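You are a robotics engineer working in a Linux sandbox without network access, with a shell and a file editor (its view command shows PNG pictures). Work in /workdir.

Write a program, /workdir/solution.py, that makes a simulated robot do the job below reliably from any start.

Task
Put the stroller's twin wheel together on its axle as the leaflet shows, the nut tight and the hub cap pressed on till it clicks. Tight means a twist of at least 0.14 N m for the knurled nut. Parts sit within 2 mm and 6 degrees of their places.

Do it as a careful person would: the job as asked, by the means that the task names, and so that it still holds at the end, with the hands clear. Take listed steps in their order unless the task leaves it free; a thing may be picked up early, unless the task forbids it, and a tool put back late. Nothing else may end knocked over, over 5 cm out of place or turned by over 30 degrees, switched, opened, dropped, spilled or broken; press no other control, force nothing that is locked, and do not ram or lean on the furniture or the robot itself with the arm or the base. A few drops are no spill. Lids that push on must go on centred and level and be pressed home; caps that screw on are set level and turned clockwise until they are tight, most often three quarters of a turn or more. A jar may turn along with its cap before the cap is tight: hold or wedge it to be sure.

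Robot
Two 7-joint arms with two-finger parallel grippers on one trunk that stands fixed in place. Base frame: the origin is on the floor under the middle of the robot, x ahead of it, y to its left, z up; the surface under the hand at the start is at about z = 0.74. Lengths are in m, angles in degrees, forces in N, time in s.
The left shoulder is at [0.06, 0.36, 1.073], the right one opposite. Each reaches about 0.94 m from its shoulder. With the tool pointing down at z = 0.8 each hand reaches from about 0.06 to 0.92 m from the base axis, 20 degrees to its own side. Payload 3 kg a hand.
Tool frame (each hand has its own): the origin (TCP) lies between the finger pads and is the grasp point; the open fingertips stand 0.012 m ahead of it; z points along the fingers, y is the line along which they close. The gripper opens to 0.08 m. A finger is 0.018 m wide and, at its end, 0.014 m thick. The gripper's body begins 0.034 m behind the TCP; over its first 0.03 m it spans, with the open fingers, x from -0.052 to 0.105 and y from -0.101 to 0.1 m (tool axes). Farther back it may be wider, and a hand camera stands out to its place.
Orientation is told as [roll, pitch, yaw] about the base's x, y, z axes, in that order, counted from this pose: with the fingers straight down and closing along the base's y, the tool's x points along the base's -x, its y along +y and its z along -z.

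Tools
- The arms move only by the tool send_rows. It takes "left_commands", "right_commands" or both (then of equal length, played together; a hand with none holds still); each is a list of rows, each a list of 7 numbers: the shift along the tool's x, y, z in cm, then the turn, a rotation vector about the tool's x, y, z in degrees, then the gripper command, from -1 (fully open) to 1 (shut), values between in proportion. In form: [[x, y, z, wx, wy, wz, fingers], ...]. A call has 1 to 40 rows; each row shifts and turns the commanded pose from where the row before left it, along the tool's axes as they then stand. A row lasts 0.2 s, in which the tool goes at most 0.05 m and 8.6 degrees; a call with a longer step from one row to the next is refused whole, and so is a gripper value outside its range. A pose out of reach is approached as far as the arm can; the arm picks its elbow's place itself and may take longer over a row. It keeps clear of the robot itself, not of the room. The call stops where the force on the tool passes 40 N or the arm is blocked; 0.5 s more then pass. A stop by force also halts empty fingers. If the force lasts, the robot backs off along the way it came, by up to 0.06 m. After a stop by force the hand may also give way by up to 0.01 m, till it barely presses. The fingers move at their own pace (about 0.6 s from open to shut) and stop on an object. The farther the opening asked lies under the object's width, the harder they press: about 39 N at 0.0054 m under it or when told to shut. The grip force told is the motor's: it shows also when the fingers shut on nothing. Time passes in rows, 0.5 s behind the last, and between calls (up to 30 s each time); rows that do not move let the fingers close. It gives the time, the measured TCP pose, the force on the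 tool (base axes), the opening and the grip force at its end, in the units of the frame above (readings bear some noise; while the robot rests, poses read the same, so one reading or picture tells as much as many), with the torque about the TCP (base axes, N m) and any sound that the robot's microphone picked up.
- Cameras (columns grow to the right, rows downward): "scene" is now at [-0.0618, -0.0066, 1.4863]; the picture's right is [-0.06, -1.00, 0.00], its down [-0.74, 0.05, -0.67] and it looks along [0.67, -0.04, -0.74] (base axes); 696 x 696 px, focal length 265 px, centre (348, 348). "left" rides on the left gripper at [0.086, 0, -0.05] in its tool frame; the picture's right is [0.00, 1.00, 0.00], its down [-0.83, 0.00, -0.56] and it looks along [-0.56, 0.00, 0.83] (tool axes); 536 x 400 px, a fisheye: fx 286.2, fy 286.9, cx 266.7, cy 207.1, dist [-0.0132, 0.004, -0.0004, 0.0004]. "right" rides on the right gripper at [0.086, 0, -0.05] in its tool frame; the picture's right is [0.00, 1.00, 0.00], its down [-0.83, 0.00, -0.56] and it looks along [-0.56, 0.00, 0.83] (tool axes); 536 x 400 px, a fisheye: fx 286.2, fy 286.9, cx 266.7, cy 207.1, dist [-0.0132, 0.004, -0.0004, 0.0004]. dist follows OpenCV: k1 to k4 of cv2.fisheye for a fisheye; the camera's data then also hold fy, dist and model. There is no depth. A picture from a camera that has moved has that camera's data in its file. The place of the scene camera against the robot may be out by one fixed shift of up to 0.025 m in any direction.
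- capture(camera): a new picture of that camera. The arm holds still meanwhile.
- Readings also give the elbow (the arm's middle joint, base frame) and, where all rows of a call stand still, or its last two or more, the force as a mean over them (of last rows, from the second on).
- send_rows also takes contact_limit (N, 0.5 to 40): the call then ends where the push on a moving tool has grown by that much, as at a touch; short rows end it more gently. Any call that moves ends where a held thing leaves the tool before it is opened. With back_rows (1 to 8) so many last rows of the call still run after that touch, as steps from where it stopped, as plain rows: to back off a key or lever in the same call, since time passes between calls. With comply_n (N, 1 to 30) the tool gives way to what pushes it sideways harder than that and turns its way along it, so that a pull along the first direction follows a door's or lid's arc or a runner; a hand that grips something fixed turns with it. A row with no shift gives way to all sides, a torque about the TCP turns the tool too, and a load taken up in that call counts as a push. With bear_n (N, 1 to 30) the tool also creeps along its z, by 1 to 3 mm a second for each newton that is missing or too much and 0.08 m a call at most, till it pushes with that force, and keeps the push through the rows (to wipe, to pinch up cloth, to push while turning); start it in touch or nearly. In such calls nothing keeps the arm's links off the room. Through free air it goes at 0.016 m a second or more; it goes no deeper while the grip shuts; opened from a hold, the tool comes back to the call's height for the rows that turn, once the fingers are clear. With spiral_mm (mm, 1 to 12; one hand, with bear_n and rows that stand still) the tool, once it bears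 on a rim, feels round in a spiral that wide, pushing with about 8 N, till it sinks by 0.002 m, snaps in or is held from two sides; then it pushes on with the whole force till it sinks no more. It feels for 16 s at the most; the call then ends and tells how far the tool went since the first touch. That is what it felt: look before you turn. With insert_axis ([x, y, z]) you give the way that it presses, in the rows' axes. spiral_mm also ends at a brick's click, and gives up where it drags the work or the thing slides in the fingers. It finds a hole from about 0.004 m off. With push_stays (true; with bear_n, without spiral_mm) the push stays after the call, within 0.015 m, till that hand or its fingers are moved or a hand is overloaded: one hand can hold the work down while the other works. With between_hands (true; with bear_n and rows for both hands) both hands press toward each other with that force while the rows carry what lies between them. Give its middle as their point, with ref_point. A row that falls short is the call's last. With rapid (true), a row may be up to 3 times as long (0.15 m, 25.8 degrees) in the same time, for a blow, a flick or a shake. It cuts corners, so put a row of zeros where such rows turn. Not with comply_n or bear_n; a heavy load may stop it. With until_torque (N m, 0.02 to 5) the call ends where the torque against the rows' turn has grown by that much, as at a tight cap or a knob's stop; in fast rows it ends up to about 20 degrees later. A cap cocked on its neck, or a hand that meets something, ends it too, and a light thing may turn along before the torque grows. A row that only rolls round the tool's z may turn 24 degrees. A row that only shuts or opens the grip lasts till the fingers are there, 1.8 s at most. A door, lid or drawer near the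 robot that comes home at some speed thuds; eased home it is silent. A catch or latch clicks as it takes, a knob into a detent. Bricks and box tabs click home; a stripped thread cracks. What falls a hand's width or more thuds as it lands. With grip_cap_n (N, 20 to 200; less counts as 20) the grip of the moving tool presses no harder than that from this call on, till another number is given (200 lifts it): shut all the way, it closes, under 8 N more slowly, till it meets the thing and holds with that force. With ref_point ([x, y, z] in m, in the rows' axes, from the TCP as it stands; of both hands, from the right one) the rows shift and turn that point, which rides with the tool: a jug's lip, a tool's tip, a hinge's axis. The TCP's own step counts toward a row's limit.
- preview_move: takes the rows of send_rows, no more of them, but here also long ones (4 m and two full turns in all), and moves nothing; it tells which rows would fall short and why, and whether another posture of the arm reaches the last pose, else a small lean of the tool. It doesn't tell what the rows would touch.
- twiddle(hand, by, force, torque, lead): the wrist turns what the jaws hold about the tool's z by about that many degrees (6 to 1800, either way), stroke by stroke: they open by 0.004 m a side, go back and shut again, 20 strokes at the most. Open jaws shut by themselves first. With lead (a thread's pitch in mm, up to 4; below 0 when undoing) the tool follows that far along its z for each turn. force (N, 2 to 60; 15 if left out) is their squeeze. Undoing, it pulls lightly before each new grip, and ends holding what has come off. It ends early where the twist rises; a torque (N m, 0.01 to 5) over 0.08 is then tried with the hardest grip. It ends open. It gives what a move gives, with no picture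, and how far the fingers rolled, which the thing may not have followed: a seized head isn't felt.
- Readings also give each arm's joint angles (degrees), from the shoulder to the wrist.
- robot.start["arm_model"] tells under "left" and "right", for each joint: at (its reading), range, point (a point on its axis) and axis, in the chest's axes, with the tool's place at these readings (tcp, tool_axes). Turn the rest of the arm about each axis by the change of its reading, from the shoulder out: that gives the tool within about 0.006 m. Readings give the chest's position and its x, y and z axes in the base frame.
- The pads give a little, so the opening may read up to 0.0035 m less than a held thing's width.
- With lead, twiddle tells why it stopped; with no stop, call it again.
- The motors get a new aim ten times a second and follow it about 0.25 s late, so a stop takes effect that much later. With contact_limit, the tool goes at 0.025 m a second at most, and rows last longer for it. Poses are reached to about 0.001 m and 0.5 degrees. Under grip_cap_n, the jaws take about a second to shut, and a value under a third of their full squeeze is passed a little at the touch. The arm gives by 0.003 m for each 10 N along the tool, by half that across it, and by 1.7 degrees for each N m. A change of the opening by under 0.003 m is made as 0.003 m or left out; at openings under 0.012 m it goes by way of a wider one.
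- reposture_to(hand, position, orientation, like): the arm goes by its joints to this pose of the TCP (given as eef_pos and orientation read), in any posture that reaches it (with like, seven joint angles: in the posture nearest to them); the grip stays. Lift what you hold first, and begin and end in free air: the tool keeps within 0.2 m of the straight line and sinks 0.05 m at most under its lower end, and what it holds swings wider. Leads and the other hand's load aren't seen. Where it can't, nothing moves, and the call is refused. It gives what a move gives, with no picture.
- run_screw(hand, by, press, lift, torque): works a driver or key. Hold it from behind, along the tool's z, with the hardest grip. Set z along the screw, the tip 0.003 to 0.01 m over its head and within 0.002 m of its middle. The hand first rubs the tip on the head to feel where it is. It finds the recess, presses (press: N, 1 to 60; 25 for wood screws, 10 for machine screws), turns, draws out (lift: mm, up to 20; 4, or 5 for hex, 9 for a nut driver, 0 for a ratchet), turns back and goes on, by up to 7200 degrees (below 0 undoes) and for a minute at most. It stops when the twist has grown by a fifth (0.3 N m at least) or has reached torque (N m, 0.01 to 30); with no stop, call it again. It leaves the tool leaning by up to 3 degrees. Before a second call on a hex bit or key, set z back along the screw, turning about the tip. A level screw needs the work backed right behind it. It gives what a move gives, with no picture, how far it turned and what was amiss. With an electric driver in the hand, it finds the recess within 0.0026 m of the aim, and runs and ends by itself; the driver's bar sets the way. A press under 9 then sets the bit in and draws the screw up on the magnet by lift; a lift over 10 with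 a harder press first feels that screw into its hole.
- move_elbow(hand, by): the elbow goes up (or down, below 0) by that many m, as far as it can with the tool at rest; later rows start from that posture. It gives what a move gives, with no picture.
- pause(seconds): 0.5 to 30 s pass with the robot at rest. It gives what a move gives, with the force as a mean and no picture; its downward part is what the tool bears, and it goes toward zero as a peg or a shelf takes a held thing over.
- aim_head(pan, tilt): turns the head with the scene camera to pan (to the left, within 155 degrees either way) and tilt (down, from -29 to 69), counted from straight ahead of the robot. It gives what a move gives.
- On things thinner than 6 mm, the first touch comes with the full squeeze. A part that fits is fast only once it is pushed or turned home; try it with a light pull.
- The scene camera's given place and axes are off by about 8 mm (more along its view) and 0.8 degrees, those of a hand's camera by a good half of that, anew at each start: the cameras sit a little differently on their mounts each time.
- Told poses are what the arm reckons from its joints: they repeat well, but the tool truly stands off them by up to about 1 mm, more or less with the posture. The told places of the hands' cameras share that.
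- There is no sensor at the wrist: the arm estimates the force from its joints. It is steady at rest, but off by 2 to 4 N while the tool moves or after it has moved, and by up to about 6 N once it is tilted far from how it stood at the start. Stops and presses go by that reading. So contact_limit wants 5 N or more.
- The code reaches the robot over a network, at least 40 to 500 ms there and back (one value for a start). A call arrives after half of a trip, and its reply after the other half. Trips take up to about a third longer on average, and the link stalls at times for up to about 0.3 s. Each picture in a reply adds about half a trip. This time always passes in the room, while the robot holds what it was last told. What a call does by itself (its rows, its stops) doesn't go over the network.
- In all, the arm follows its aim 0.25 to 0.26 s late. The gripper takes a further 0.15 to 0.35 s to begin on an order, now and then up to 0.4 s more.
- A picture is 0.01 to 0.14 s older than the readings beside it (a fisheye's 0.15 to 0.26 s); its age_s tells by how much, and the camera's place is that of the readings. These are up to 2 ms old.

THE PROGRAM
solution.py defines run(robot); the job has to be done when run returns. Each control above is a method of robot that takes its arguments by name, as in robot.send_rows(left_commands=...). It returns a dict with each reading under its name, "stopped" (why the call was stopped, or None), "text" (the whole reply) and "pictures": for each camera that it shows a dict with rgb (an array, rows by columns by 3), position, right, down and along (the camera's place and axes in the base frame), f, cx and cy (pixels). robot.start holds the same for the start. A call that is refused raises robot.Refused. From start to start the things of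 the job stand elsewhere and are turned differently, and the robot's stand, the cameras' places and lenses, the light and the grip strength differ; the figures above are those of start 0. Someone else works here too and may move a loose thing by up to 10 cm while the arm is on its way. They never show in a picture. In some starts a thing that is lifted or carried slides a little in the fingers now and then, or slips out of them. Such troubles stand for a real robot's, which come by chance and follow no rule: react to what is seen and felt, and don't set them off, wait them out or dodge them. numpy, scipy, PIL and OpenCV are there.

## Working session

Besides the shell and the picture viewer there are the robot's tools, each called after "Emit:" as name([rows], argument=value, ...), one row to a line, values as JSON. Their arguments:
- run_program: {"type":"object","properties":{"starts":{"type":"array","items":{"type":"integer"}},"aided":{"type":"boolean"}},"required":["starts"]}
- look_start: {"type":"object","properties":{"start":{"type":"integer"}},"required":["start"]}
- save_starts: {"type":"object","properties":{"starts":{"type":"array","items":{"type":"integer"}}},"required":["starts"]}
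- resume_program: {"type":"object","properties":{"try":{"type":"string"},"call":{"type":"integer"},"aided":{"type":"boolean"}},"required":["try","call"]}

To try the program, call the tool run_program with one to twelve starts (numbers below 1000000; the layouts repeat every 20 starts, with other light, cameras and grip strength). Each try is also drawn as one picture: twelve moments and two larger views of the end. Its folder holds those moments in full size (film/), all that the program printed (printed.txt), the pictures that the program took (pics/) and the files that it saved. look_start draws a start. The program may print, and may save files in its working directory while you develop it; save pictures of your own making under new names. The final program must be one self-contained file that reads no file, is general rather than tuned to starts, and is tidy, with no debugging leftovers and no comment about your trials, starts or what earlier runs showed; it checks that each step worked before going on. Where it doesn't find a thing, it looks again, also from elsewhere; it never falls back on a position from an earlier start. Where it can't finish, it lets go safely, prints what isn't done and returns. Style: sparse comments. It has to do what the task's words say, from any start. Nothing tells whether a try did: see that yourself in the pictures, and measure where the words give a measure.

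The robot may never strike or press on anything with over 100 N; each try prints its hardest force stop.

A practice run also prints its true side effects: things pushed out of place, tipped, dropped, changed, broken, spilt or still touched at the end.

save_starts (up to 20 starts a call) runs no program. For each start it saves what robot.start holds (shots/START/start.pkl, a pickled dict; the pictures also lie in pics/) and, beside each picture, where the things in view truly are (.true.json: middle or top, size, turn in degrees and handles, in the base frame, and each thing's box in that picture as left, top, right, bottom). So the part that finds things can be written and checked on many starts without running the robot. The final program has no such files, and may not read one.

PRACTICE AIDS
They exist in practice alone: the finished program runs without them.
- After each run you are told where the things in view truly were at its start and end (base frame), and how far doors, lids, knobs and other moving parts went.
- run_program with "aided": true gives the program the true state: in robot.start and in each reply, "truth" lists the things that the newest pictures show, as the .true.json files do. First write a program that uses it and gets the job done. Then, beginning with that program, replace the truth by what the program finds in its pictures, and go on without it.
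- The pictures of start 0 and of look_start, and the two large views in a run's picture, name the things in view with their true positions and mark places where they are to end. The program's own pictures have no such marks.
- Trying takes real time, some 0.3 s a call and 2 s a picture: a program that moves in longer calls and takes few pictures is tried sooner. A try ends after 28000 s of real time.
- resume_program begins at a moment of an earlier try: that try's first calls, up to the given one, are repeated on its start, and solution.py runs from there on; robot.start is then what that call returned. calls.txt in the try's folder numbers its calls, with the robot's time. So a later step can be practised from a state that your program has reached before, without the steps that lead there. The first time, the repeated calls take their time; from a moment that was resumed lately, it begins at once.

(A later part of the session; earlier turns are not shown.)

```bash
cd /workdir; sed -n 420,940p solution.py
```

```text
    return np.median(blue, 0) + [0.20, 0.01, 0] if len(blue) > 200 else np.array([0.02, 0.02, 4.65])


def colours(rgb, cast):
    warm, rosy, light = np.moveaxis(tones(rgb) - cast.astype(np.float32), -1, 0)
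    neutral = ramp(np.abs(warm), 0.15, 0.08) * ramp(np.abs(rosy), 0.2, 0.1)
    red, brass = ramp(rosy, 0.35, 0.6), ramp(rosy, -0.35, -0.6)
    wood = ramp(warm, 0.12, 0.2) * ramp(warm, 0.62, 0.52) * ramp(rosy, -0.03, -0.09) * (1 - brass)
    board = ramp(warm, -0.09, -0.14) * ramp(light, -1.3, -1.0)
    return {"red": red, "brass": brass, "wood": wood, "board": board, "other": 1 - wood - board,
            "seal": ramp(warm, 0.05, 0.15) * (1 - wood) * (1 - red) * (1 - brass),
            "amber": ramp(warm, 0.4, 0.6) * (1 - red),
            "grey": neutral * ramp(light, -0.75, -0.5),
            "pale": neutral * ramp(light, -0.4, -0.1),
            "dark": ramp(light, -0.35, -0.65)}


class Grid:
    """A raster over the table: rows run along x and columns along y."""

    def __init__(self, low, high, cell):
        self.low, self.cell = np.array(low, float), cell
        self.shape = tuple(((np.array(high) - self.low) / cell).astype(int) + 1)

    def points(self, z):
        xy = np.moveaxis(np.indices(self.shape), 0, -1) * self.cell + self.low
        return np.dstack([xy, np.full(self.shape, z)])

    def index(self, points):
        cells = np.rint((points[..., :2] - self.low) / self.cell).astype(int)
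        return cells[..., 0].clip(0, self.shape[0] - 1), cells[..., 1].clip(0, self.shape[1] - 1)

    def top_view(self, view, z):
        """The colour classes as they would lie at height z, and where they are seen."""
        points = self.points(z)
        seen = view.sees(points[::3, ::3], margin=4 * MM).repeat(3, 0).repeat(3, 1)
        return colours(view.sample(view.project(points)), view.cast), seen[:self.shape[0], :self.shape[1]]

    def band(self, inner, outer):
        n = int(outer * MM / self.cell) + 1
        r = np.hypot(*np.mgrid[-n:n + 1, -n:n + 1]) * self.cell / MM
        soft = self.cell / MM / 2
        kernel = ramp(r, outer + soft, outer - soft) * (ramp(r, inner - soft, inner + soft) if inner else 1)
        return (kernel / kernel.sum()).astype(np.float32)


def pitch_for(axis):
    """The tool's pitch at which an axis, given in the tool's axes, stands upright."""
    return np.degrees(np.arctan2(axis[0], -axis[2]))


def tilt_left(axis):
    """The tilt that such an axis keeps with the hand leant as far as the table allows."""
    return max(0, pitch_for(axis) - 46, -24 - pitch_for(axis))


WORK_LOW, WORK_HIGH = np.array([0.25, -0.7]), np.array([1.05, 0.7])


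@dataclass(eq=False)
class Thing:
    """A part at a pose. An inverted one is the cap with its mouth where the pose has its top."""
    kind: Kind
    pose: Pose
    score: float = 0.0
    view: View = None
    lost: bool = False
    inverted: bool = False

    @property
    def middle(self):
        return self.pose.place(-self.kind.height / 2 * UP)

    @property
    def top(self):
        return self.pose.place(self.kind.handle * UP)

    @property
    def foot(self):
        """The height of its lowest point."""
        kind, slant = self.kind, np.sin(np.radians(self.pose.tilt))
        return self.middle[2] - min(kind.radius, TYRE) * slant - kind.height / 2 * abs(self.pose.axis[2])

    @property
    def lying(self):
        return self.pose.tilt > 60

    @property
    def edges(self):
        if self.lying and self.kind.lying_edges:
            return self.kind.lying_edges
        return MOUTH if self.inverted else self.kind.edges

    @property
    def other_end(self):
        return Pose(self.pose.place(-self.kind.height * UP), self.pose.R * [1, -1, -1])

    @property
    def tumbled(self):
        return self.lying or self.inverted

    def upward(self, tool):
        """The way along its axis that is to point up, in the axes of a tool. Only the cap has a wrong way up."""
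        axis = self.pose.axis @ tool.R
        if self.lying and self.kind is not CAP:
            return min(axis, -axis, key=tilt_left)
        return -axis if self.inverted else axis

    def width(self, tool):
        """Its size between the jaws of a tool."""
        return self.kind.height if abs(self.pose.axis @ tool.R[:, 1]) > 0.8 else self.kind.width

    def lose(self, near):
        self.pose, self.lost, self.inverted = Pose(np.r_[near[:2], BOARD + self.kind.height]), True, False

    def discs(self):
        """Upright cylinders that hold its shape, each as the middle of its top and a radius."""
        kind, pose = self.kind, self.pose
        top = 2 * self.middle[2] - self.foot
        slant = np.sin(np.radians(pose.tilt))
        shape = [(np.r_[self.middle[:2], top], np.hypot(kind.radius, kind.height / 2 * slant))]
        if kind.handle:
            shape += [(pose.place(z * kind.handle * UP), 5 * MM) for z in (0.4, 0.7, 1)]
        if kind is BRACKET:
            shape += [(pose.place(np.array([x, 0, -4]) * MM), 12 * MM) for x in range(-84, 76, 6)]
            shape += [(pose.place(np.array([PEDAL, 0, 0])), 19 * MM)]
        return [] if self.lost else shape


def sightings(kind, view, around=None, fallen=False, span=0.14):
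    """The places in a view whose colours suit a kind of part (if fallen: whose size does), the best first."""
    centre, span = (view.camera.p, 0.42) if around is None else (around, span + kind.radius)
    low, high = np.maximum(centre[:2] - span, WORK_LOW), np.minimum(centre[:2] + span, WORK_HIGH)
    grid = Grid(low, np.maximum(high, low + 0.05), 1.3 * MM if kind.radius < 15 * MM else 2 * MM)
    z = kind.rests_on + kind.height + kind.bands_at
    classes, seen = grid.top_view(view, z)
    seen = seen.astype(np.float32)
    score, cover, r = 0, 1, kind.radius / MM
    blob = [("other", 0, 0.55 * r, 0.5), ("other", 1.3 * r + 4, 1.3 * r + 10, -0.5)]
    for colour, inner, outer, weight in blob if fallen else kind.bands:
        kernel = grid.band(inner, outer)
        shown = cv2.filter2D(seen, -1, kernel, borderType=cv2.BORDER_CONSTANT)
        amount = cv2.filter2D(classes[colour] * seen, -1, kernel, borderType=cv2.BORDER_CONSTANT)
        score, cover = score + weight * amount / np.maximum(shown, 0.3), np.minimum(cover, shown)
    score = cv2.GaussianBlur(score * ramp(cover, 0.45, 0.85), (0, 0), 1.0)
    size = 2 * int(max(kind.radius, 15 * MM) / grid.cell) + 1
    peaks = (score > 0.25) & (score >= cv2.dilate(score, np.ones((size, size), np.uint8)))
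    places = grid.points(z)
    found = [Thing(kind, Pose(places[i, j]), float(score[i, j]), view) for i, j in np.argwhere(peaks)]
    if kind is BRACKET:
        found = [bracket_from_pedal(t, grid, classes["pale"] * seen) for t in found]
    return sorted(found, key=lambda t: -t.score)


def bracket_from_pedal(pedal, grid, pale):
    """Follows the pale bar that leaves the red pedal. The bracket's x axis points at the pedal."""
    yaws = np.radians(np.arange(0, 360, 2))
    along = np.stack([np.cos(yaws), np.sin(yaws)], -1)[:, None, None]
    across = along[..., ::-1] * [-1, 1]
    lengths = np.r_[22:66:4, 98:160:4][:, None, None] * MM

    def amount(offsets):
        at = pedal.pose.p[:2] - lengths * along + np.array(offsets)[:, None] * MM * across
        return pale[grid.index(at)].mean((1, 2))

    bar = amount([-8, -4, 0, 4, 8]) - 0.6 * amount([-30, -24, 24, 30]) - 0.1 * amount([-16, 16])
    best = bar.argmax()
    R = turn(yaws[best] * UP)
    top = pedal.pose.p - PEDAL * R[:, 0]
    top[2] = BOARD + BRACKET.height
    return Thing(BRACKET, Pose(top, R), min(pedal.score + 0.3, 1.0) * bar[best], pedal.view)


# ---------------------------------------------------------------- measuring a part's pose

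SURE = 0.42


def resting(kind, axis, level, sighting):
    """The pose of a part with that axis which rests at that level, where it was sighted."""
    thing = Thing(kind, Pose(np.zeros(3), turn(swing(UP, axis)) @ sighting.pose.R))
    middle_z = level + thing.middle[2] - thing.foot
    shown = (kind.height / 2 + kind.bands_at) * axis[2] * axis
    if kind is BRACKET:
        return thing.pose.shifted(np.r_[sighting.pose.p[:2], middle_z] - thing.middle * UP)
    return thing.pose.shifted(sighting.view.along_sight(sighting.pose.p, middle_z + shown[2]) - shown - thing.middle)


def locate(sighting, views, lowest):
    """Fits a sighted part, which may lie level, lean on an edge or lie on its side, but not under the lowest level."""
    kind = sighting.kind
    levels = [z for z in (TABLE, BOARD, STAND) if lowest <= z <= kind.rests_on]
    compass = [yaw_turn(a)[:, 0] for a in range(0, 360, 15)]
    lean = np.arcsin(min(0.5, (BOARD - TABLE) / (1.33 * kind.radius)))
    shifts = lattice((21, 21, 0) if kind is BRACKET else (12, 12, 0), 1.2)
    reaches = (5, 3, 2, 1.5, 1.2)

    def settled(edges, start):
        spread = leeway(5, 5, 3, 6, 6, 10 if edges is kind.lying_edges else 1)
        pose, _ = fit(edges, views, start, spread, reaches=reaches)
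        thing = Thing(kind, pose, view=sighting.view, inverted=edges is MOUTH)
        level = min(levels, key=lambda z: abs(z - thing.foot))
        axis = UP if pose.tilt < 45 else unit(pose.axis * [1, 1, 0])
        if angle(axis, pose.axis) < min(6.0, 0.45 * np.degrees(lean)) and abs(level - thing.foot) < 4.5 * MM:
            thing.pose = Pose(pose.p, turn(swing(pose.axis, axis)) @ pose.R)
            thing.pose = thing.pose.shifted((level - thing.foot) * UP)
            spread = leeway(5, 5, 0.01, 0.01, 0.01, 1) if axis is UP else leeway(5, 5, 0.3, 1, 1, 10)
            thing.pose, _ = fit(edges, views, thing.pose, spread)
            thing.score = fit(edges, views, thing.pose, leeway(1, 1, 0.5, 0.5, 0.5, 1), reaches=reaches[2:])[1] + 0.03
        else:
            thing.pose, share = fit(edges, views, pose, leeway(5, 5, 5, 10, 10, 1), reaches=reaches[3:])
            thing.score = share - 0.1 * ramp(lowest - thing.foot, 2 * MM, 6 * MM)
        if thing.inverted or thing.pose.tilt > 40:
            thing.score -= {SPACER: 0.0, CAP: 0.1}.get(kind, 0.2)
        return thing

    ways = [(kind.edges, [(UP, z) for z in levels])]
    if kind is not SPACER:
        ways += [(kind.edges, [(turn(k * lean * d) @ UP, lowest) for k in (0.75, 1.3) for d in compass[::3]])]
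    if kind is CAP:
        ways += [(MOUTH, rests) for _, rests in ways]
    if kind.lying_edges:
        ways += [(kind.lying_edges, product(compass[:12], levels))]
    found = []
    for edges, rests in ways:
        guesses = [resting(kind, axis, z, sighting) for axis, z in rests]
        found += [settled(edges, start) for start in best_guesses(edges, sighting.view, guesses, shifts, 3)]
    return max(found, key=lambda t: (t.inverted and t.score > SURE, t.score))


def openness(cap, end, view):
    """Above 0 where a view looks into the dark mouth of a cap on its side, below 0 where it shows the closed end."""
    patch = lattice((6, 6, 0), 3)
    face, wall = (view.sample(view.project(p)[None]).mean() for p in (end.place(patch), cap.middle + CAP.radius * UP + patch))
    facing = unit(end.local(view.camera.p))[2]
    return ramp(facing, 0.1, 0.3) * (0.4 - face / wall)


def colour_share(kind, pose, views):
    """How much of a part on the axle shows the colour that it should have."""
    colour, radius, z, _ = kind.mark
    shares = []
    for view in views:
        near = pose.local(view.camera.p) * [1, 1, 0]
        points = pose.place(Circle(radius, z, half=NEAR).points(10 * near)[0])
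        shares.append(colours(view.sample(view.project(points)[None]), view.cast)[colour].mean())
    return np.mean(shares)


def height_on_axle(kind, seat, tip, views):
    """How far above its seat a part sits on the axle, or None if it is not there."""
    edges = kind.held_edges if kind in (NUT, BRACKET) else kind.edges
    rises = np.arange(0, tip[2] + kind.height - seat.p[2], 1 * MM)[:, None] * UP
    cocked = [Pose(seat.p, turn(np.radians(14) * yaw_turn(a)[:, 0])) for a in range(0, 360, 60)]
    found = []
    for start in [seat] + best_guesses(edges, views[0], [seat] + cocked, rises, 3):
        pose, share = fit(edges, views, start, leeway(0.7, 0.7, 3, 4, 4, 1))
        colour = colour_share(kind, pose, views)
        if share > kind.mark[3] and colour > 0.5 and apart(pose.p, seat.p) < 5 * MM:
            found.append((share + 0.1 * (start is seat), pose.p[2] - seat.p[2]))
    return max(found)[1] if found else None


def pedal_turn(bracket, view):
    """The bracket's pose turned about its boss till its x axis points at the pedal."""
    turns = [bracket.R @ yaw_turn(a) for a in range(-24, 25)]
    patch = lattice((6, 12, 0), 3) + [PEDAL, 0, -3 * MM]
    points = np.array([patch @ R.T + bracket.p for R in turns])
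    red = (colours(view.sample(view.project(points)), view.cast)["red"] * view.sees(points)).mean(1)
    best = np.flatnonzero(red >= 0.9 * red.max())
    return Pose(bracket.p, turns[best[len(best) // 2]]) if red.max() > 0.6 else bracket


def fit_in_hand(kind, hold, views):
    """Where a part lies between the jaws: it is centred there, but may have slid down or swung."""
    views, edges = [v.in_hand() for v in views], kind.held_edges or kind.edges
    pivot = hold.place(-min(kind.height, kind.depth) / 2 * UP)
    swung = [Pose(pivot + R @ (hold.p - pivot), R @ hold.R)
             for R in (turn([0, np.radians(a), 0]) for a in np.arange(-28, 29, 4))]
    shifts = lattice((1.2, 0, kind.depth / 2 / MM + 3), 0.6) + kind.depth / 2 * UP
    best, share = fit(edges, views, hold, leeway(0.4, 0.4, 0.7, 0.7, 1.5, 0.7))
    merit = share + 0.05
    for start in best_guesses(edges, views[-1], swung, shifts, 5):
        expected = min(swung, key=lambda pose: angle(pose.axis, start.axis))
        pose, found = fit(edges, views, start, leeway(0.6, 0.4, 5, 0.7, 6, 0.7), expected)
        doubt = 0.003 * angle(pose.axis, hold.axis) + 8 * abs(pose.p[2] - hold.p[2])
        if found - doubt > merit:
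            best, share, merit = pose, found, found - doubt
    return best, share


def rod_share(wheel, views):
    """How plainly an axle stands up from a wheel."""
    shares = []
    for view in views:
        pose, share = fit([RIM], [view], wheel.pose, leeway(9, 9, 9, 5, 5, 1), reaches=(14, 9, 5, 3, 2))
        if share > 0.5:
            pose, _ = fit([RIM, ROD], [view], pose, leeway(9, 9, 9, 5, 5, 1), reaches=(2, 1.5))
            shares += list(Trace([ROD], pose, view).measure(1.2).weights(pose, 1.5))
    return sum(shares) / max(len(shares), 16)


def calibrate(views, guess, fix, level):
    """Finds how a camera sits on its hand from views of one wheel. Returns the fix and the share of rim found."""
    def wheel(x):
        thing = Thing(AXLE, Pose(guess.p, turn(np.r_[x[9:], 0])))
        return thing.pose.shifted(x[6:9] + (level - thing.foot) * UP)

    x = np.r_[fix, np.zeros(3), swing(UP, guess.axis)[:2]]
    spread = np.r_[leeway(8, 8, 10, 1, 1, 1), 0.05, 0.05, 1e-5, 0.2, 0.2]
    for reach in (18, 14, 10, 6, 4, 2, 1.5, 1.5):
        for view in views:
            view.remount(x[:6])
        traces = [Trace([RIM], wheel(x), v).measure(reach) for v in views]
        roots = [np.sqrt(t.weights(wheel(x), 1.5 * reach)) for t in traces]

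        def residuals(y):
            for view in views:
                view.remount(y[:6])
            pose = wheel(y)
            return np.concatenate([w * t.misses(pose) for w, t in zip(roots, traces)] + [y / spread])

        x = gauss_newton(residuals, x, 2)
    residuals(x)
    return x[:6], wheel(x), np.concatenate([t.weights(wheel(x), 1.0) for t in traces]).mean()


# ---------------------------------------------------------------- the workbench

LOOSE = (WHEEL, BRACKET, RING, WASHER, BEARING, CAP, SPACER, NUT)
SHOULDER = {hand: np.array([0.06, 0.36 * side, 1.073]) for hand, side in SIDE.items()}
ELBOW_ROOM = 0.61
LEAFLET_SLOPE = np.tan(np.radians(70))


def shared_room(places):
    """How far places lie inside the region where both hands can work."""
    reach = np.maximum(*(apart(places, shoulder) for shoulder in SHOULDER.values()))
    return np.minimum.reduce([0.77 - reach, 0.15 - np.abs(places[..., 1]), places[..., 0] - 0.38])


class Bench:
    """What is known of the table: its surfaces, what stands at the back and where the parts are."""

    def __init__(self, views, axle=None):
        self.grid = Grid(WORK_LOW, WORK_HIGH + [0.1, 0], 2 * MM)
        self.axle, self.things, self.stack = axle, [axle] if axle else [], []
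        self.stands, self.bumps = [], []
        self.on_board = self.rectangle(self.surface(views, "board", BOARD) > 0.5)
        self.map_bare(views)
        self.floor = np.where(self.on_board, BOARD, TABLE)
        places = self.grid.points(0)
        self.centre = places[self.on_board].mean(0)
        self.aside = np.abs(places[..., 1] - self.centre[1])
        self.fixed = np.maximum(self.floor, self.backdrop(self.surface(views, "grey", TABLE)))
        self.fixed += self.aside > ELBOW_ROOM

    def surface(self, views, colour, z):
        """Where any of the views shows a colour at that height."""
        return np.max([classes[colour] * seen for classes, seen in (self.grid.top_view(v, z) for v in views)], 0)

    def map_bare(self, views):
        self.bare = np.where(self.on_board, self.surface(views, "board", BOARD), self.surface(views, "wood", TABLE)) > 0.5

    @staticmethod
    def rectangle(blue):
        blue = cv2.morphologyEx(blue.astype(np.uint8), cv2.MORPH_OPEN, np.ones((5, 5), np.uint8))
        count, labels, stats, _ = cv2.connectedComponentsWithStats(blue)
        if count < 2:
            raise Setback("the board with the parts is not to be seen")
        areas = stats[1:, cv2.CC_STAT_AREA]
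        large = np.isin(labels, 1 + np.flatnonzero(areas > 0.2 * areas.max()))
        corners = cv2.boxPoints(cv2.minAreaRect(cv2.findNonZero(large.astype(np.uint8))))
        return cv2.fillConvexPoly(np.zeros(blue.shape, np.uint8), np.rint(corners).astype(np.int32), 1) > 0

    def backdrop(self, neutral):
        """Heights of the leaflet and of whatever else is heaped behind the board."""
        cell = self.grid.cell
        rows, columns = (np.arange(n) for n in self.grid.shape)
        back = np.median([c.max() for c in map(np.flatnonzero, self.on_board.T) if len(c)])
        self.back = self.grid.low[0] + back * cell
        ahead = cv2.blur((~self.bare).astype(np.float32), (1, 20), anchor=(0, 0))
        blocked = (ahead > 0.85) & ~self.bare & (rows[:, None] > back + 2)
        foot = np.where(blocked.any(0), blocked.argmax(0), rows[-1]).astype(float)
        sheet = cv2.blur(neutral, (5, 25), anchor=(2, 0))[foot.astype(int), columns] > 0.6
        sheet &= (foot < back + 0.12 / cell) & self.on_board.any(0)
        if sheet.sum() > 40:
            lines = [foot[c] + s * (columns - c) for s in np.arange(-0.2, 0.2, 0.01) for c in columns[sheet][::8]]
            line = max(lines, key=lambda f: (np.abs(f - foot)[sheet] < 1.5).sum() - (foot - f > 3)[sheet].sum())
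            first, last = columns[sheet][[0, -1]]
            sheet[max(first - 4, 0):last + 5] = True
            foot[sheet] = line[sheet]
        leaflet = ((rows[:, None] - foot + 2) * cell * LEAFLET_SLOPE).clip(0, 0.28)
        heap = (1.3 * self.inset(rows[:, None] >= foot)).clip(0, 0.10)
        return TABLE + np.where(sheet, leaflet, heap)

    @property
    def next_kind(self):
        return STEPS[min(len(self.stack), len(STEPS) - 1)][0]

    def without(self, thing):
        """The bench as it would be with a thing taken off it."""
        bench = copy(self)
        bench.things = [t for t in self.things if t is not thing]
        bench.stack = [] if thing is self.axle else self.stack
        return bench

    def heights(self, margin, extra=(), swept=True):
        """A height map of everything, grown sideways by the margin. Parts on the axle may point any way."""
        grown = int(round(margin / self.grid.cell))
        heights = cv2.dilate(self.fixed.astype(np.float32), np.ones((2 * grown + 1,) * 2, np.uint8))
        discs = [d for t in self.things for d in t.discs()] + list(extra)
        discs += [(top, 7 * MM) for top in self.stands] + [(top, 10 * MM) for top in self.bumps]
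        discs += [(self.axle.pose.p + seat * UP, kind.sweep if swept else kind.radius) for kind, seat in self.stack]
        for top, radius in discs:
            n = int((radius + margin) / self.grid.cell) + 2
            i, j = self.grid.index(top)
            i, j = np.ogrid[max(i - n, 0):min(i + n, heights.shape[0]), max(j - n, 0):min(j + n, heights.shape[1])]
            x, y = self.grid.low - top[:2]
            inside = np.hypot(x + i * self.grid.cell, y + j * self.grid.cell) < radius + margin
            heights[i, j] = np.where(inside, np.maximum(heights[i, j], top[2]), heights[i, j])
        return heights

    def unexplained(self, sightings):
        """Leaves out sightings off the table, and those that are really something else that is known."""
        heights = self.heights(5 * MM, swept=False)
        heights[heights <= STAND + 1 * MM] = 0
        table = cv2.blur(self.bare.astype(np.float32), (101, 101)) > 0.25
        others = [t.middle for t in self.things if not t.lost]
        levels = np.arange(BOARD + 5 * MM, 0.88, 3 * MM)

        def explained(s):
            shown = [s.pose.p] + [s.pose.place(np.array([PEDAL, 0, BRACKET.bands_at]))] * (s.kind is BRACKET)
            lines = np.array([s.view.along_sight(point, z) for point in shown for z in levels])
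            hidden = (heights[self.grid.index(lines)] > lines[:, 2]).any()
            return hidden or any(apart(s.pose.p, p) < 0.013 for p in others)

        return [s for s in sightings if table[self.grid.index(s.pose.p)] and not explained(s)]

    def candidates(self, kind, views, around=None, any_way=True):
        """Sightings of a kind, upright or lying any way, one for each place; steep views count for more."""
        ways = [False] + [True] * (any_way and kind in (BEARING, NUT, CAP))
        found = self.unexplained([s for v in views for fallen in ways for s in sightings(kind, v, around, fallen)])
        for s in found:
            s.score *= 1 - 0.3 * ramp(angle(s.view.camera.p - s.pose.p, UP), 20, 60)
        places = []
        for s in sorted(found, key=lambda s: -s.score):
            if all(apart(s.pose.p, other.pose.p) > max(1.5 * kind.radius, 0.02) for other in places):
                places.append(s)
        return places

    def find_axle(self, views):
        """Tells the wheel with the axle from the loose one."""
        wheels = self.candidates(WHEEL, views)[:3]
        for wheel in wheels:
            wheel.pose = resting(WHEEL, UP, self.level_for(WHEEL, wheel.pose.p), wheel)
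        rods = [rod_share(wheel, views) for wheel in wheels]
        if max(rods, default=0) < 0.45:
            raise Setback("the wheel with the axle is not to be seen")
        self.axle = Thing(AXLE, wheels[int(np.argmax(rods))].pose)
        self.things.append(self.axle)

    def find_parts(self, views):
        """Lists all parts, each at its likeliest place, or as lost."""
        for kind in LOOSE:
            found = self.candidates(kind, views, any_way=False)
            for _ in range(sum(k is kind for k, _ in STEPS)):
                thing = found.pop(0) if found else Thing(kind, Pose(self.centre), lost=True)
                if not thing.lost:
                    thing.pose = resting(kind, UP, self.level_for(kind, thing.pose.p), thing)
                self.things.append(thing)
        stands = [t for t in self.things if t.kind.rests_on == STAND and not t.lost]
        pegs = [s for view in views for s in sightings(PEG, view) if s.score > 0.5]
        stands += [peg for peg in pegs if self.lowest_near(peg.pose.p, 0.02) == BOARD]
        self.stands = [np.r_[t.pose.p[:2], STAND] for t in stands]

    def add_to_axle(self, thing, seat):
        self.things.remove(thing)
        self.stack.append((thing.kind, seat))
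        self.axle.kind = {WHEEL: TWIN, NUT: FASTENED}.get(thing.kind, self.axle.kind)

    def level_for(self, kind, place):
        return kind.rests_on if self.on_board[self.grid.index(place)] else TABLE

    def lowest_near(self, place, distance):
        return BOARD if self.inset(self.on_board)[self.grid.index(place)] > distance else TABLE

    def lift_needed(self, heights, points):
        """How far each set of points has to rise to clear a height map."""
        return (heights[self.grid.index(points)] - points[..., 2]).max(-1)

    def inset(self, region):
        """How far each cell of a region lies from its edge."""
        return cv2.distanceTransform(region.astype(np.uint8), cv2.DIST_L2, 5) * self.grid.cell

    def free_spots(self, thing, hand, least):
        """Bare, level places for a hand to put a thing, at least so far from its old one, the handiest first."""
        radius = thing.kind.sweep
        places = self.grid.points(0) + self.floor[..., None] * UP
        own = [apart(places, top) < size + 20 * MM for top, size in thing.discs()]
        bare = cv2.medianBlur(np.any([self.bare, *own], 0).astype(np.uint8), 3) > 0
        level = np.maximum(self.inset(bare & self.on_board), self.inset(bare & ~self.on_board))
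        room = self.inset(self.without(thing).heights(0) < self.floor + 2 * MM)
        reach = apart(places, SHOULDER[hand])
        way = apart(places, thing.pose.p)
        cost = way + 0.06 * ~self.on_board + 4 * (radius + 30 * MM - level).clip(0)
        allowed = (room > radius + 15 * MM) & (level > min(radius + 8 * MM, 65 * MM)) & (way >= least)
        allowed &= (places[..., 0] > 0.38) & (self.aside < 0.42)
        if thing is self.axle:
            cost += 3 * (0.17 - room).clip(0) + 3 * (0.07 - shared_room(places)).clip(0)
            allowed &= shared_room(places) > 0.02
        else:
            cost += 5 * (radius + (0.11 if thing.tumbled else 0.05) - room).clip(0) + 4 * (0.52 - reach).clip(0)
            allowed &= (reach < 0.72) & (apart(places, self.axle.pose.p) > 0.2) & (places[..., 0] < self.back - 0.11)
            allowed &= places[..., 1] * SIDE[hand] > (0.0 if thing.tumbled else -0.15)
        spots = []
        while allowed.any() and len(spots) < (24 if thing.tumbled else 6):
            best = np.unravel_index(np.where(allowed, cost, np.inf).argmin(), cost.shape)
            spots.append(places[best])
            allowed &= apart(places, places[best]) > 0.04
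        return spots
```

```bash
cd /workdir; sed -n 940,1400p solution.py
```

```text
        return spots


# ---------------------------------------------------------------- the arms

OPEN = 0.08
TRAVEL = 0.92
WRIST_REACH = 0.708
ACROSS = 0.18
TWIST = 150
TOUCH = 7


def tool_pose(p, yaw=0.0, pitch=0.0, roll=0.0):
    R = Rotation.from_euler("xyz", [roll, pitch, yaw], degrees=True).as_matrix()
    return Pose(np.array(p, float), R @ TOOL_DOWN)


def box_points(x, y, z):
    return np.stack(np.meshgrid(x, y, z), -1).reshape(-1, 3) * MM


def finger_points(inner, opening):
    """The space that the fingers take between two openings."""
    near, far = inner / 2 / MM, opening / 2 / MM
    tips = box_points([-9, -4.5, 0, 4.5, 9], np.linspace(near, far + 14, 8), [12])
    shanks = np.r_[box_points([-9, 0, 9], [far + 18], [-2]), box_points([-10, 0, 10], [far + 22, far + 30], [-16])]
    return np.r_[tips, shanks, tips * [1, -1, 1], shanks * [1, -1, 1]]


def body_points():
    palm = box_points(np.linspace(-56, 105, 12), np.linspace(-101, 101, 15), [-34])
    flanks = np.r_[box_points([-56, 112], np.linspace(-101, 101, 15), [-64, -95]),
                   box_points(np.linspace(-56, 105, 12), [-101, 101], [-64, -95])]
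    phi = np.radians(np.arange(0, 360, 10))
    wrist = [np.c_[r * np.cos(phi), r * np.sin(phi), np.full(36, z)] * MM
             for r, z in ((60, -120), (60, -140), (110, -160), (130, -180), (140, -210), (140, -250))]
    return np.concatenate([palm, flanks, *wrist])


BODY = body_points()


class Arm:
    def __init__(self, robot, hand, readings):
        self.robot, self.hand, self.readings = robot, hand, readings
        self.shoulder = SHOULDER[hand]
        self.aim = self.pose
        self.opening = OPEN
        self.mount_fix, self.cast = np.zeros(6), None
        self.thing, self.hold, self.span = None, None, 0.0
        self.heard = ""
        self.home = tool_pose([0.5, 0.38 * SIDE[hand], 0.98], -90 * SIDE[hand])

    def read(self, name):
        return self.readings[f"{self.hand}_{name}"]

    @property
    def pose(self):
        roll, pitch, yaw = self.read("orientation")
        return tool_pose(self.read("eef_pos"), yaw, pitch, roll)

    @property
    def width(self):
        return self.read("grip_width")

    @property
    def carried(self):
        """The held thing, where it is now."""
        return Thing(self.thing.kind, self.pose @ self.hold)

    def middle_yaw(self, p):
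        """The yaw at which the wrist is in the middle of its range."""
        return np.degrees(np.arctan2(p[1] - self.shoulder[1], p[0] - self.shoulder[0])) - 45 * SIDE[self.hand]

    def angles(self, pose):
        roll, pitch, yaw = Rotation.from_matrix(pose.R @ TOOL_DOWN).as_euler("xyz", degrees=True)
        middle = self.middle_yaw(pose.p - 0.2 * pose.axis)
        return np.array([middle + (yaw - middle + 180) % 360 - 180, pitch, roll])

    def stretch(self, pose):
        """The distance from the shoulder to the wrist that a pose calls for."""
        to_wrist = pose.p - 0.207 * pose.axis - self.shoulder
        along = to_wrist @ pose.axis
        return np.hypot(along, np.sqrt(to_wrist @ to_wrist - along ** 2) - 0.088)

    def twist(self, pose):
        return self.angles(pose)[0] - self.middle_yaw(pose.p - 0.2 * pose.axis)

    def strain(self, pose):
        """How awkward a low pose is. A wrist far out to the side, or in line with the forearm, swings the elbow out."""
        wrist = (pose.p - 0.2 * pose.axis - self.shoulder) * [1, 1, 0]
        bend = 115 * (np.linalg.norm(wrist) - 0.345) - np.degrees(np.arcsin(pose.axis @ unit(wrist)))
        return 0.3 * max(0, 15 - bend) + 20 * max(0, wrist[1] * SIDE[self.hand] + 0.04)

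    def reaches(self, pose):
        return (self.stretch(pose) <= WRIST_REACH and abs(self.twist(pose)) <= TWIST + 1
                and pose.p[1] * SIDE[self.hand] > -ACROSS)

    def path(self, start, goal, step=0.04, turn_step=8.0):
        a, b = self.angles(start), self.angles(goal)
        n = max(1, int(np.ceil(max(np.linalg.norm(goal.p - start.p) / step, np.linalg.norm(b - a) * 1.05 / turn_step))))
        return [tool_pose(start.p + (goal.p - start.p) * k / n, *(a + (b - a) * k / n)) for k in range(1, n + 1)]

    def call(self, control, **arguments):
        """Runs one of the robot's controls. Returns why it stopped early, if it did."""
        try:
            reply = control(**arguments)
        except self.robot.Refused as refusal:
            self.aim = self.pose
            raise Refusal(f"the robot refused a move ({refusal})") from refusal
        self.readings.update(reply)
        self.heard += reply.get("heard") or ""
        if reply["stopped"]:
            self.aim = self.pose
        if self.thing and not self.holds():
            thing, self.thing = self.thing, None
            thing.lose((self.pose @ self.hold).p)
            raise Setback(f"the {thing.kind.name} slipped out of the fingers")
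        return reply["stopped"]

    def send(self, steps, **options):
        """Plays steps, each a shift and a turn in the tool's axes."""
        fingers = float(np.clip(1 - 2 * self.opening / OPEN, -1, 1))
        rows = [[*map(float, 100 * s[:3]), *map(float, np.degrees(s[3:])), fingers] for s in np.array(steps)]
        for first in range(0, len(rows), 40):
            stopped = self.call(self.robot.send_rows, **{f"{self.hand}_commands": rows[first:first + 40]}, **options)
            if "out of reach" in self.readings["text"]:
                self.aim = self.pose
                raise Setback(f"the {self.hand} hand could not reach its aim")
            if stopped:
                return stopped
        return None

    def lift_elbow(self):
        self.call(self.robot.move_elbow, hand=self.hand, by=0.1)

    def straighten(self):
        """In free air, brings an elbow that has drifted sideways back over the line to the wrist."""
        joints = np.array(self.read("joint angles"))
        if abs(joints[2]) > 15:
            wrist = self.aim.p - 0.2 * self.aim.axis - self.shoulder
            upright = np.array([-SIDE[self.hand] * np.degrees(np.arctan2(wrist[1], wrist[0])), 0])
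            joints[[0, 2]] = upright + 0.3 * (upright - joints[[0, 2]])
            with suppress(Refusal):
                self.call(self.robot.reposture_to, hand=self.hand, position=self.aim.p.tolist(),
                          orientation=self.angles(self.aim)[::-1].tolist(), like=joints.tolist())

    def move(self, goal, step=0.04, rest=0, **options):
        poses = [self.aim, *self.path(self.aim, goal, step)]
        steps = [(a.inverse() @ b).step_from(Pose(np.zeros(3))) for a, b in zip(poses, poses[1:])]
        self.aim = goal
        return self.send(steps + [np.zeros(6)] * rest, **options)

    def rest(self, rows=1, **options):
        return self.send(np.zeros((rows, 6)), **options)

    def settle(self):
        """In free air, trims the commands until the tool stands at its aim."""
        for gain in (0.8, 0.5, 0.4, 0.3, 0.3):
            error = (self.pose.inverse() @ self.aim).step_from(Pose(np.zeros(3)))
            off, askew = np.linalg.norm(error[:3] * [1, 1, 0.4]), np.degrees(np.linalg.norm(error[3:]))
            if off > 0.012 or askew > 5:
                self.aim = self.pose
                raise Setback(f"the {self.hand} hand fell short of its aim")
            if off < 0.35 * MM and askew < 0.7:
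                return
            self.send([gain * error * np.repeat([1, askew > 0.4], 3), np.zeros(6)])

    def rise(self, z, step=0.02):
        if z > self.aim.p[2]:
            self.move(self.aim.shifted((z - self.aim.p[2]) * UP), step)

    def lower(self, goal, step=4 * MM, force=TOUCH):
        """Goes to the goal, feeling its way. Tells whether it met something."""
        return bool(self.move(goal, step, contact_limit=force))

    def bear(self, steps, force, **options):
        self.send(steps, bear_n=force, **options)
        self.aim = self.pose

    def feel_round(self, width):
        """Bears down and feels for a hole in a spiral of that many mm."""
        self.bear(np.zeros((2, 6)), 7, spiral_mm=width, insert_axis=(-UP @ self.aim.R).tolist())

    def jaws(self, opening):
        self.opening = min(opening, OPEN)
        self.rest(2)

    def holds(self):
        return abs(self.width - self.span) < 4 * MM

    def clasp(self, thing):
        """Shuts the jaws on a thing that stands between them. They centre it and square it up."""
        kind, opening = thing.kind, self.opening
        hold, self.span = self.pose.inverse() @ thing.pose, thing.width(self.pose)
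        self.jaws(0)
        if not self.holds():
            width = self.width
            self.jaws(opening)
            raise Setback(f"the fingers closed to {width / MM:.0f} mm on the {kind.name}")
        middle = Thing(kind, hold).middle * [1, 0, 1]
        R = hold.R if thing.upward(self.pose) @ hold.axis > 0 else hold.R * [1, -1, -1]
        axis = unit(R[:, 2] * ([1, 0, 1] if self.span == kind.width else [0, 1, 0]))
        self.thing, self.hold = thing, Pose(middle + kind.height / 2 * axis, turn(swing(R[:, 2], axis)) @ R)

    def unclasp(self):
        if self.thing:
            self.thing.pose, self.thing.inverted = self.carried.pose, False
            self.thing = None
        self.jaws(self.span + 11 * MM)

    def withdraw(self):
        self.rest(2)
        self.rise(min(self.aim.p[2] + 0.03, TRAVEL), 6 * MM)
        self.rise(TRAVEL)

    def let_go(self):
        """Opens and draws back. The cap can cling to a pad, so the fingers first slide down its wall."""
        wipe = self.thing and self.thing.kind is CAP and angle(self.aim.axis, -UP) < 25
        self.unclasp()
        if wipe:
            self.lower(self.aim.shifted(-7 * MM * UP), 0.8 * MM, 8)
        self.withdraw()

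    def look(self):
        self.rest(2)
        picture = self.robot.capture(camera=self.hand)["pictures"][self.hand]
        return View(picture, self.pose, self.width, self.mount_fix, self.cast)


# ---------------------------------------------------------------- planning grips

LEANS = [*range(-24, 25, 4), 30, 36, 42]


@dataclass
class Grip:
    """A way to take a thing. A firm grip is fit for the axle; a grounded one has the fingertips on the table."""
    arm: Arm
    tool: Pose
    opening: float
    firm: bool
    grounded: bool
    cost: float


def upright(R, axis):
    """The turn of the tool, from R, that stands a held part's axis (in tool axes) upright."""
    return turn(swing(R @ axis, UP)) @ R


def approaches(thing, cramped):
    """Poses of the tool round a thing, each with its lean, its roll and how far the jaws are askew of the thing."""
    kind, axis = thing.kind, thing.pose.axis
    leans = LEANS + [-30] * (thing.tumbled and kind is CAP) + [-42, -36, -30, -18, -14] * cramped
    rolls = (0, 8, -8, 14, -14, 20, -20) if cramped and kind is BRACKET else (0,)
    heading = axis if thing.pose.tilt > 1 else thing.pose.R[:, 0]
    for yaw in np.arange(0, 360, 10) + np.degrees(np.arctan2(heading[1], heading[0])):
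        level = tool_pose(thing.top, yaw).R
        skew = abs(level[:, 1] @ axis)
        endwise = thing.lying and cramped and skew > 0.96
        if skew > (0.4 if thing.lying else 0.1) and not endwise:
            continue
        contacts = [thing.top - kind.depth / 2 * axis]
        square = np.degrees(np.arctan2(-level[:, 0] @ axis, axis[2]))
        if thing.lying:
            contacts, square = [thing.middle + k * MM * level[:, 0] for k in (5, 0, -4)[:1 + 2 * cramped]], 0.0
        for contact, lean, roll in product(contacts, leans, rolls):
            R = tool_pose(contact, yaw, square + lean, roll).R
            yield Pose(contact - (FINGERTIP - kind.depth / 2) * R[:, 2], R), lean, roll, skew


def plan_grip(bench, arms, thing, cramped=False):
    """The best way to take a thing from above without touching anything else, or None."""
    kind = thing.kind
    own = thing.discs()[1:] if kind is BRACKET else []
    tight, roomy = (bench.without(thing).heights(margin * MM, own) for margin in (1.5, 5))
    around = (bench.without(thing) if kind.handle else bench).heights((3 if cramped else 8) * MM)
    most_lift = kind.depth / 2 + (-2.5 if thing.lying else 2 if kind is BRACKET else 1) * MM
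    grips = []
    for tool, lean, roll, skew in approaches(thing, cramped):
        able, width = [arm for arm in arms if arm.reaches(tool)], thing.width(tool)
        for play in (18 * MM, (10 + 15 * skew) * MM) if able else ():
            fingers = tool.place(finger_points(width + 4 * MM, width + play))
            lift = max(0, bench.lift_needed(tight, fingers) + 0.8 * MM,
                       bench.lift_needed(around, tool.place(BODY)) + 3 * MM)
            if lift > most_lift:
                continue
            if kind in (NUT, CAP, BRACKET):
                firm = abs(lean) <= (4 if kind is BRACKET else 0) and lift < 2.5 * MM and skew < 0.04
            else:
                firm = abs(lean) <= 16
            firm = firm and not (roll or thing.tumbled)
            grounded = lift - bench.lift_needed(bench.floor, fingers) < 1 * MM
            cost = 0.25 * tilt_left(thing.upward(tool)) if thing.tumbled else 0.1 * abs(lean)
            cost += 10 * (not firm) + (1 if kind is CAP else 3) * (lean < -24)
            cost += 0.2 * abs(roll) + 20 * skew + 0.5 * lift / MM + 0.5 * (play < 18 * MM)
            cost += 1.5 * (bench.lift_needed(roomy, fingers) > lift)
            for arm in able:
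                strain = (arm.twist(tool) / 120) ** 2 + 40 * max(0, arm.stretch(tool) - 0.69) + arm.strain(tool)
                strain += 2 * arms.index(arm)
                grips.append(Grip(arm, tool.shifted(lift * UP), width + play, firm, grounded, cost + strain))
    if not grips and not cramped:
        return plan_grip(bench, arms, thing, cramped=True)
    return min(grips, key=lambda g: g.cost, default=None)


def plan_set_down(bench, arm, spots):
    """The tool's pose for standing the held thing on one of the spots, as upright as the hand allows."""
    kind, hold = arm.thing.kind, arm.hold
    tight, around = (bench.without(arm.thing).heights(margin * MM) for margin in (4, 8))
    fingers = finger_points(arm.span, arm.span + 12 * MM)
    yaw_now, pitch_now, _ = arm.angles(arm.aim)
    pitch_upright = np.clip(pitch_for(hold.axis), -60, 60) if arm.span == kind.width else 0.0
    steady = max(30, np.degrees(np.arctan2(kind.radius, kind.height / 2)) - 12)
    pitches = np.linspace(pitch_upright, pitch_now, int(abs(pitch_upright - pitch_now) / 2.5) + 2)
    options = []
    for (rank, spot), yaw in product(enumerate(spots), yaw_now + np.arange(-180, 180, 15)):
        for pitch in pitches:
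            tool = tool_pose([0, 0, 0], yaw, pitch)
            held = Thing(kind, tool @ hold)
            tool = tool.shifted(spot - np.r_[held.middle[:2], held.foot])
            topples = steady < held.pose.tilt < 80 or 114 < held.pose.tilt < 165
            if topples or bench.lift_needed(around, tool.place(BODY)) > -2 * MM or not arm.reaches(tool):
                continue
            drop = max(0, bench.lift_needed(tight, tool.place(fingers)))
            if drop < 5 * MM:
                effort = abs(arm.angles(tool)[0] - yaw_now) / 120 + 10 * arm.strain(tool)
                cost = rank + 3 * max(0, held.pose.tilt - 16) + 15 * max(0, drop / MM - 1) + effort
                options.append((cost, tool.shifted(drop * UP)))
            if drop < 1 * MM:
                break
    if not options:
        raise Setback(f"there is no room to set the {kind.name} down")
    return min(options, key=lambda o: o[0])[1]


def over(place, yaw, hold):
    """The tool's pose that holds a part upright with the middle of its top at a place."""
    R = upright(tool_pose(place, yaw).R, hold.axis)
    return Pose(place - R @ hold.p, R)


def plan_threading(bench, arm, place):
    """The yaw for bringing the held part down the axle: within reach, clear of things, with a plain backdrop."""
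    kind, around = arm.thing.kind, bench.without(bench.axle).heights(10 * MM)
    options = []
    for yaw in arm.middle_yaw(place) + np.arange(-TWIST + 10, TWIST - 9, 5):
        tool = over(place, yaw, arm.hold)
        if arm.reaches(tool) and bench.lift_needed(around, tool.place(BODY)) < 0:
            cost = (arm.twist(tool) / 120) ** 2 + 2 * max(0, -tool.R[0, 0]) + 20 * max(0, arm.stretch(tool) - 0.66)
            cost += arm.strain(tool) - 3 * (kind is BRACKET) * (tool @ arm.hold).R[1, 0]
            options.append((-yaw if kind is NUT else cost, yaw))
    if not options:
        raise Setback(f"the {arm.hand} hand cannot bring the {kind.name} over the axle")
    return min(options)[1]


# ---------------------------------------------------------------- the job

SURVEYS = [([(0.46, 0.26), (0.68, 0.28), (0.66, 0.06)], 0.98),
           ([(0.48, 0.12), (0.62, 0.33), (0.72, 0.14)], 0.97),
           ([(0.44, 0.2), (0.56, 0.08), (0.74, 0.3), (0.72, 0.08)], 0.95)]
CLOSE_SURVEY = [(0.42, 0.05), (0.46, 0.27), (0.6, 0.35), (0.78, 0.32), (0.76, 0.08), (0.6, 0.1)]
SEATED = 3.5 * MM
PITCH = 1.25 * MM
TIGHT = 0.19
TROUBLES = (Setback, ValueError, IndexError, cv2.error)


def joined(views_by_arm):
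    return [view for views in views_by_arm.values() for view in views]


class Job:
    def __init__(self, robot):
        readings = dict(robot.start)
        self.arms = [Arm(robot, hand, readings) for hand in ("right", "left")]
        self.bench = None
        self.axle_seen_by = None

    @property
    def axle(self):
        return self.bench.axle

    @property
    def tip(self):
        return self.axle.top

    def arms_near(self, place):
        return sorted(self.arms, key=lambda arm: apart(place, arm.shoulder))

    def attempt(self, step, *args):
        """Runs a step and tells whether it worked. If not, the hands are left empty and clear."""
        try:
            step(*args)
            return True
        except TROUBLES as trouble:
            self.recover()
            return False

    def recover(self):
        self.axle_seen_by = None
        for arm in self.arms:
            arm.aim = arm.pose
            with suppress(Setback):
                if arm.thing and not self.on_axle(arm.carried):
                    arm.rise(TRAVEL, 0.01)
                    self.lay_down(arm)
            with suppress(Setback):
                if arm.thing and not self.on_axle(arm.carried):
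                    arm.lower(arm.aim.shifted((TABLE - arm.carried.foot) * UP))
            with suppress(Setback):
                if arm.opening == 0:
                    arm.let_go()
                arm.rise(TRAVEL, 0.01)

    # ---- getting about

    def follow(self, arm, goal):
        """Goes to the goal through free air, by a way nearer to the robot if reach or obstacles call for it."""
        heights = self.bench and self.bench.heights(10 * MM)

        def trouble(route):
            poses = [pose for a, b in zip([arm.aim, *route], route) for pose in arm.path(a, b, 0.02)]
            excess = [arm.stretch(pose) - WRIST_REACH for pose in poses]
            excess += [self.bench.lift_needed(heights, pose.place(BODY)) for pose in poses if self.bench]
            return np.clip(excess, 0, None).sum()

        routes = [[pose.shifted([x - pose.p[0], 0, 0]) for pose in (arm.aim, goal) if pose.p[0] > x] + [goal]
                  for x in (1.0, 0.76, 0.68, 0.6, 0.52, 0.44)]
        for waypoint in min(routes, key=trouble):
            for leg in arm.path(arm.aim, waypoint, 0.3, 60):
                arm.straighten()
                stopped = arm.move(leg, 0.03 if arm.thing else 0.04)
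                if stopped:
                    raise Setback(f"the {arm.hand} hand was stopped on its way ({stopped})")
        arm.straighten()

    def park(self, arm):
        if apart(arm.aim.p, arm.home.p) > 0.01:
            arm.rise(TRAVEL)
            self.follow(arm, arm.home)

    def travel(self, arm, goal):
        """Goes to the goal, or to a safe height over it, with the other arm out of the way."""
        self.park(self.arms[self.arms[0] is arm])
        safe = max(TRAVEL, *(0.885 - (BODY @ pose.R.T)[:, 2].min() for pose in (arm.aim, goal)))
        arm.rise(safe)
        self.follow(arm, goal.shifted(max(0, safe - goal.p[2]) * UP))

    def view_from(self, arm, place, yaw):
        """A view from a place, or from as near to it as the hand can get."""
        pose = tool_pose(place, yaw)
        heights = self.bench and self.bench.heights(15 * MM)
        for _ in range(80):
            blocked = self.bench and self.bench.lift_needed(heights, pose.place(BODY)) > 0
            if arm.stretch(pose) < WRIST_REACH - 0.01 and pose.p[1] * SIDE[arm.hand] > -ACROSS and not blocked:
                break
            pose = pose.shifted(0.005 * unit((arm.shoulder * [1, 0.8, 1] - pose.p) * [1, 1, 0]))
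```

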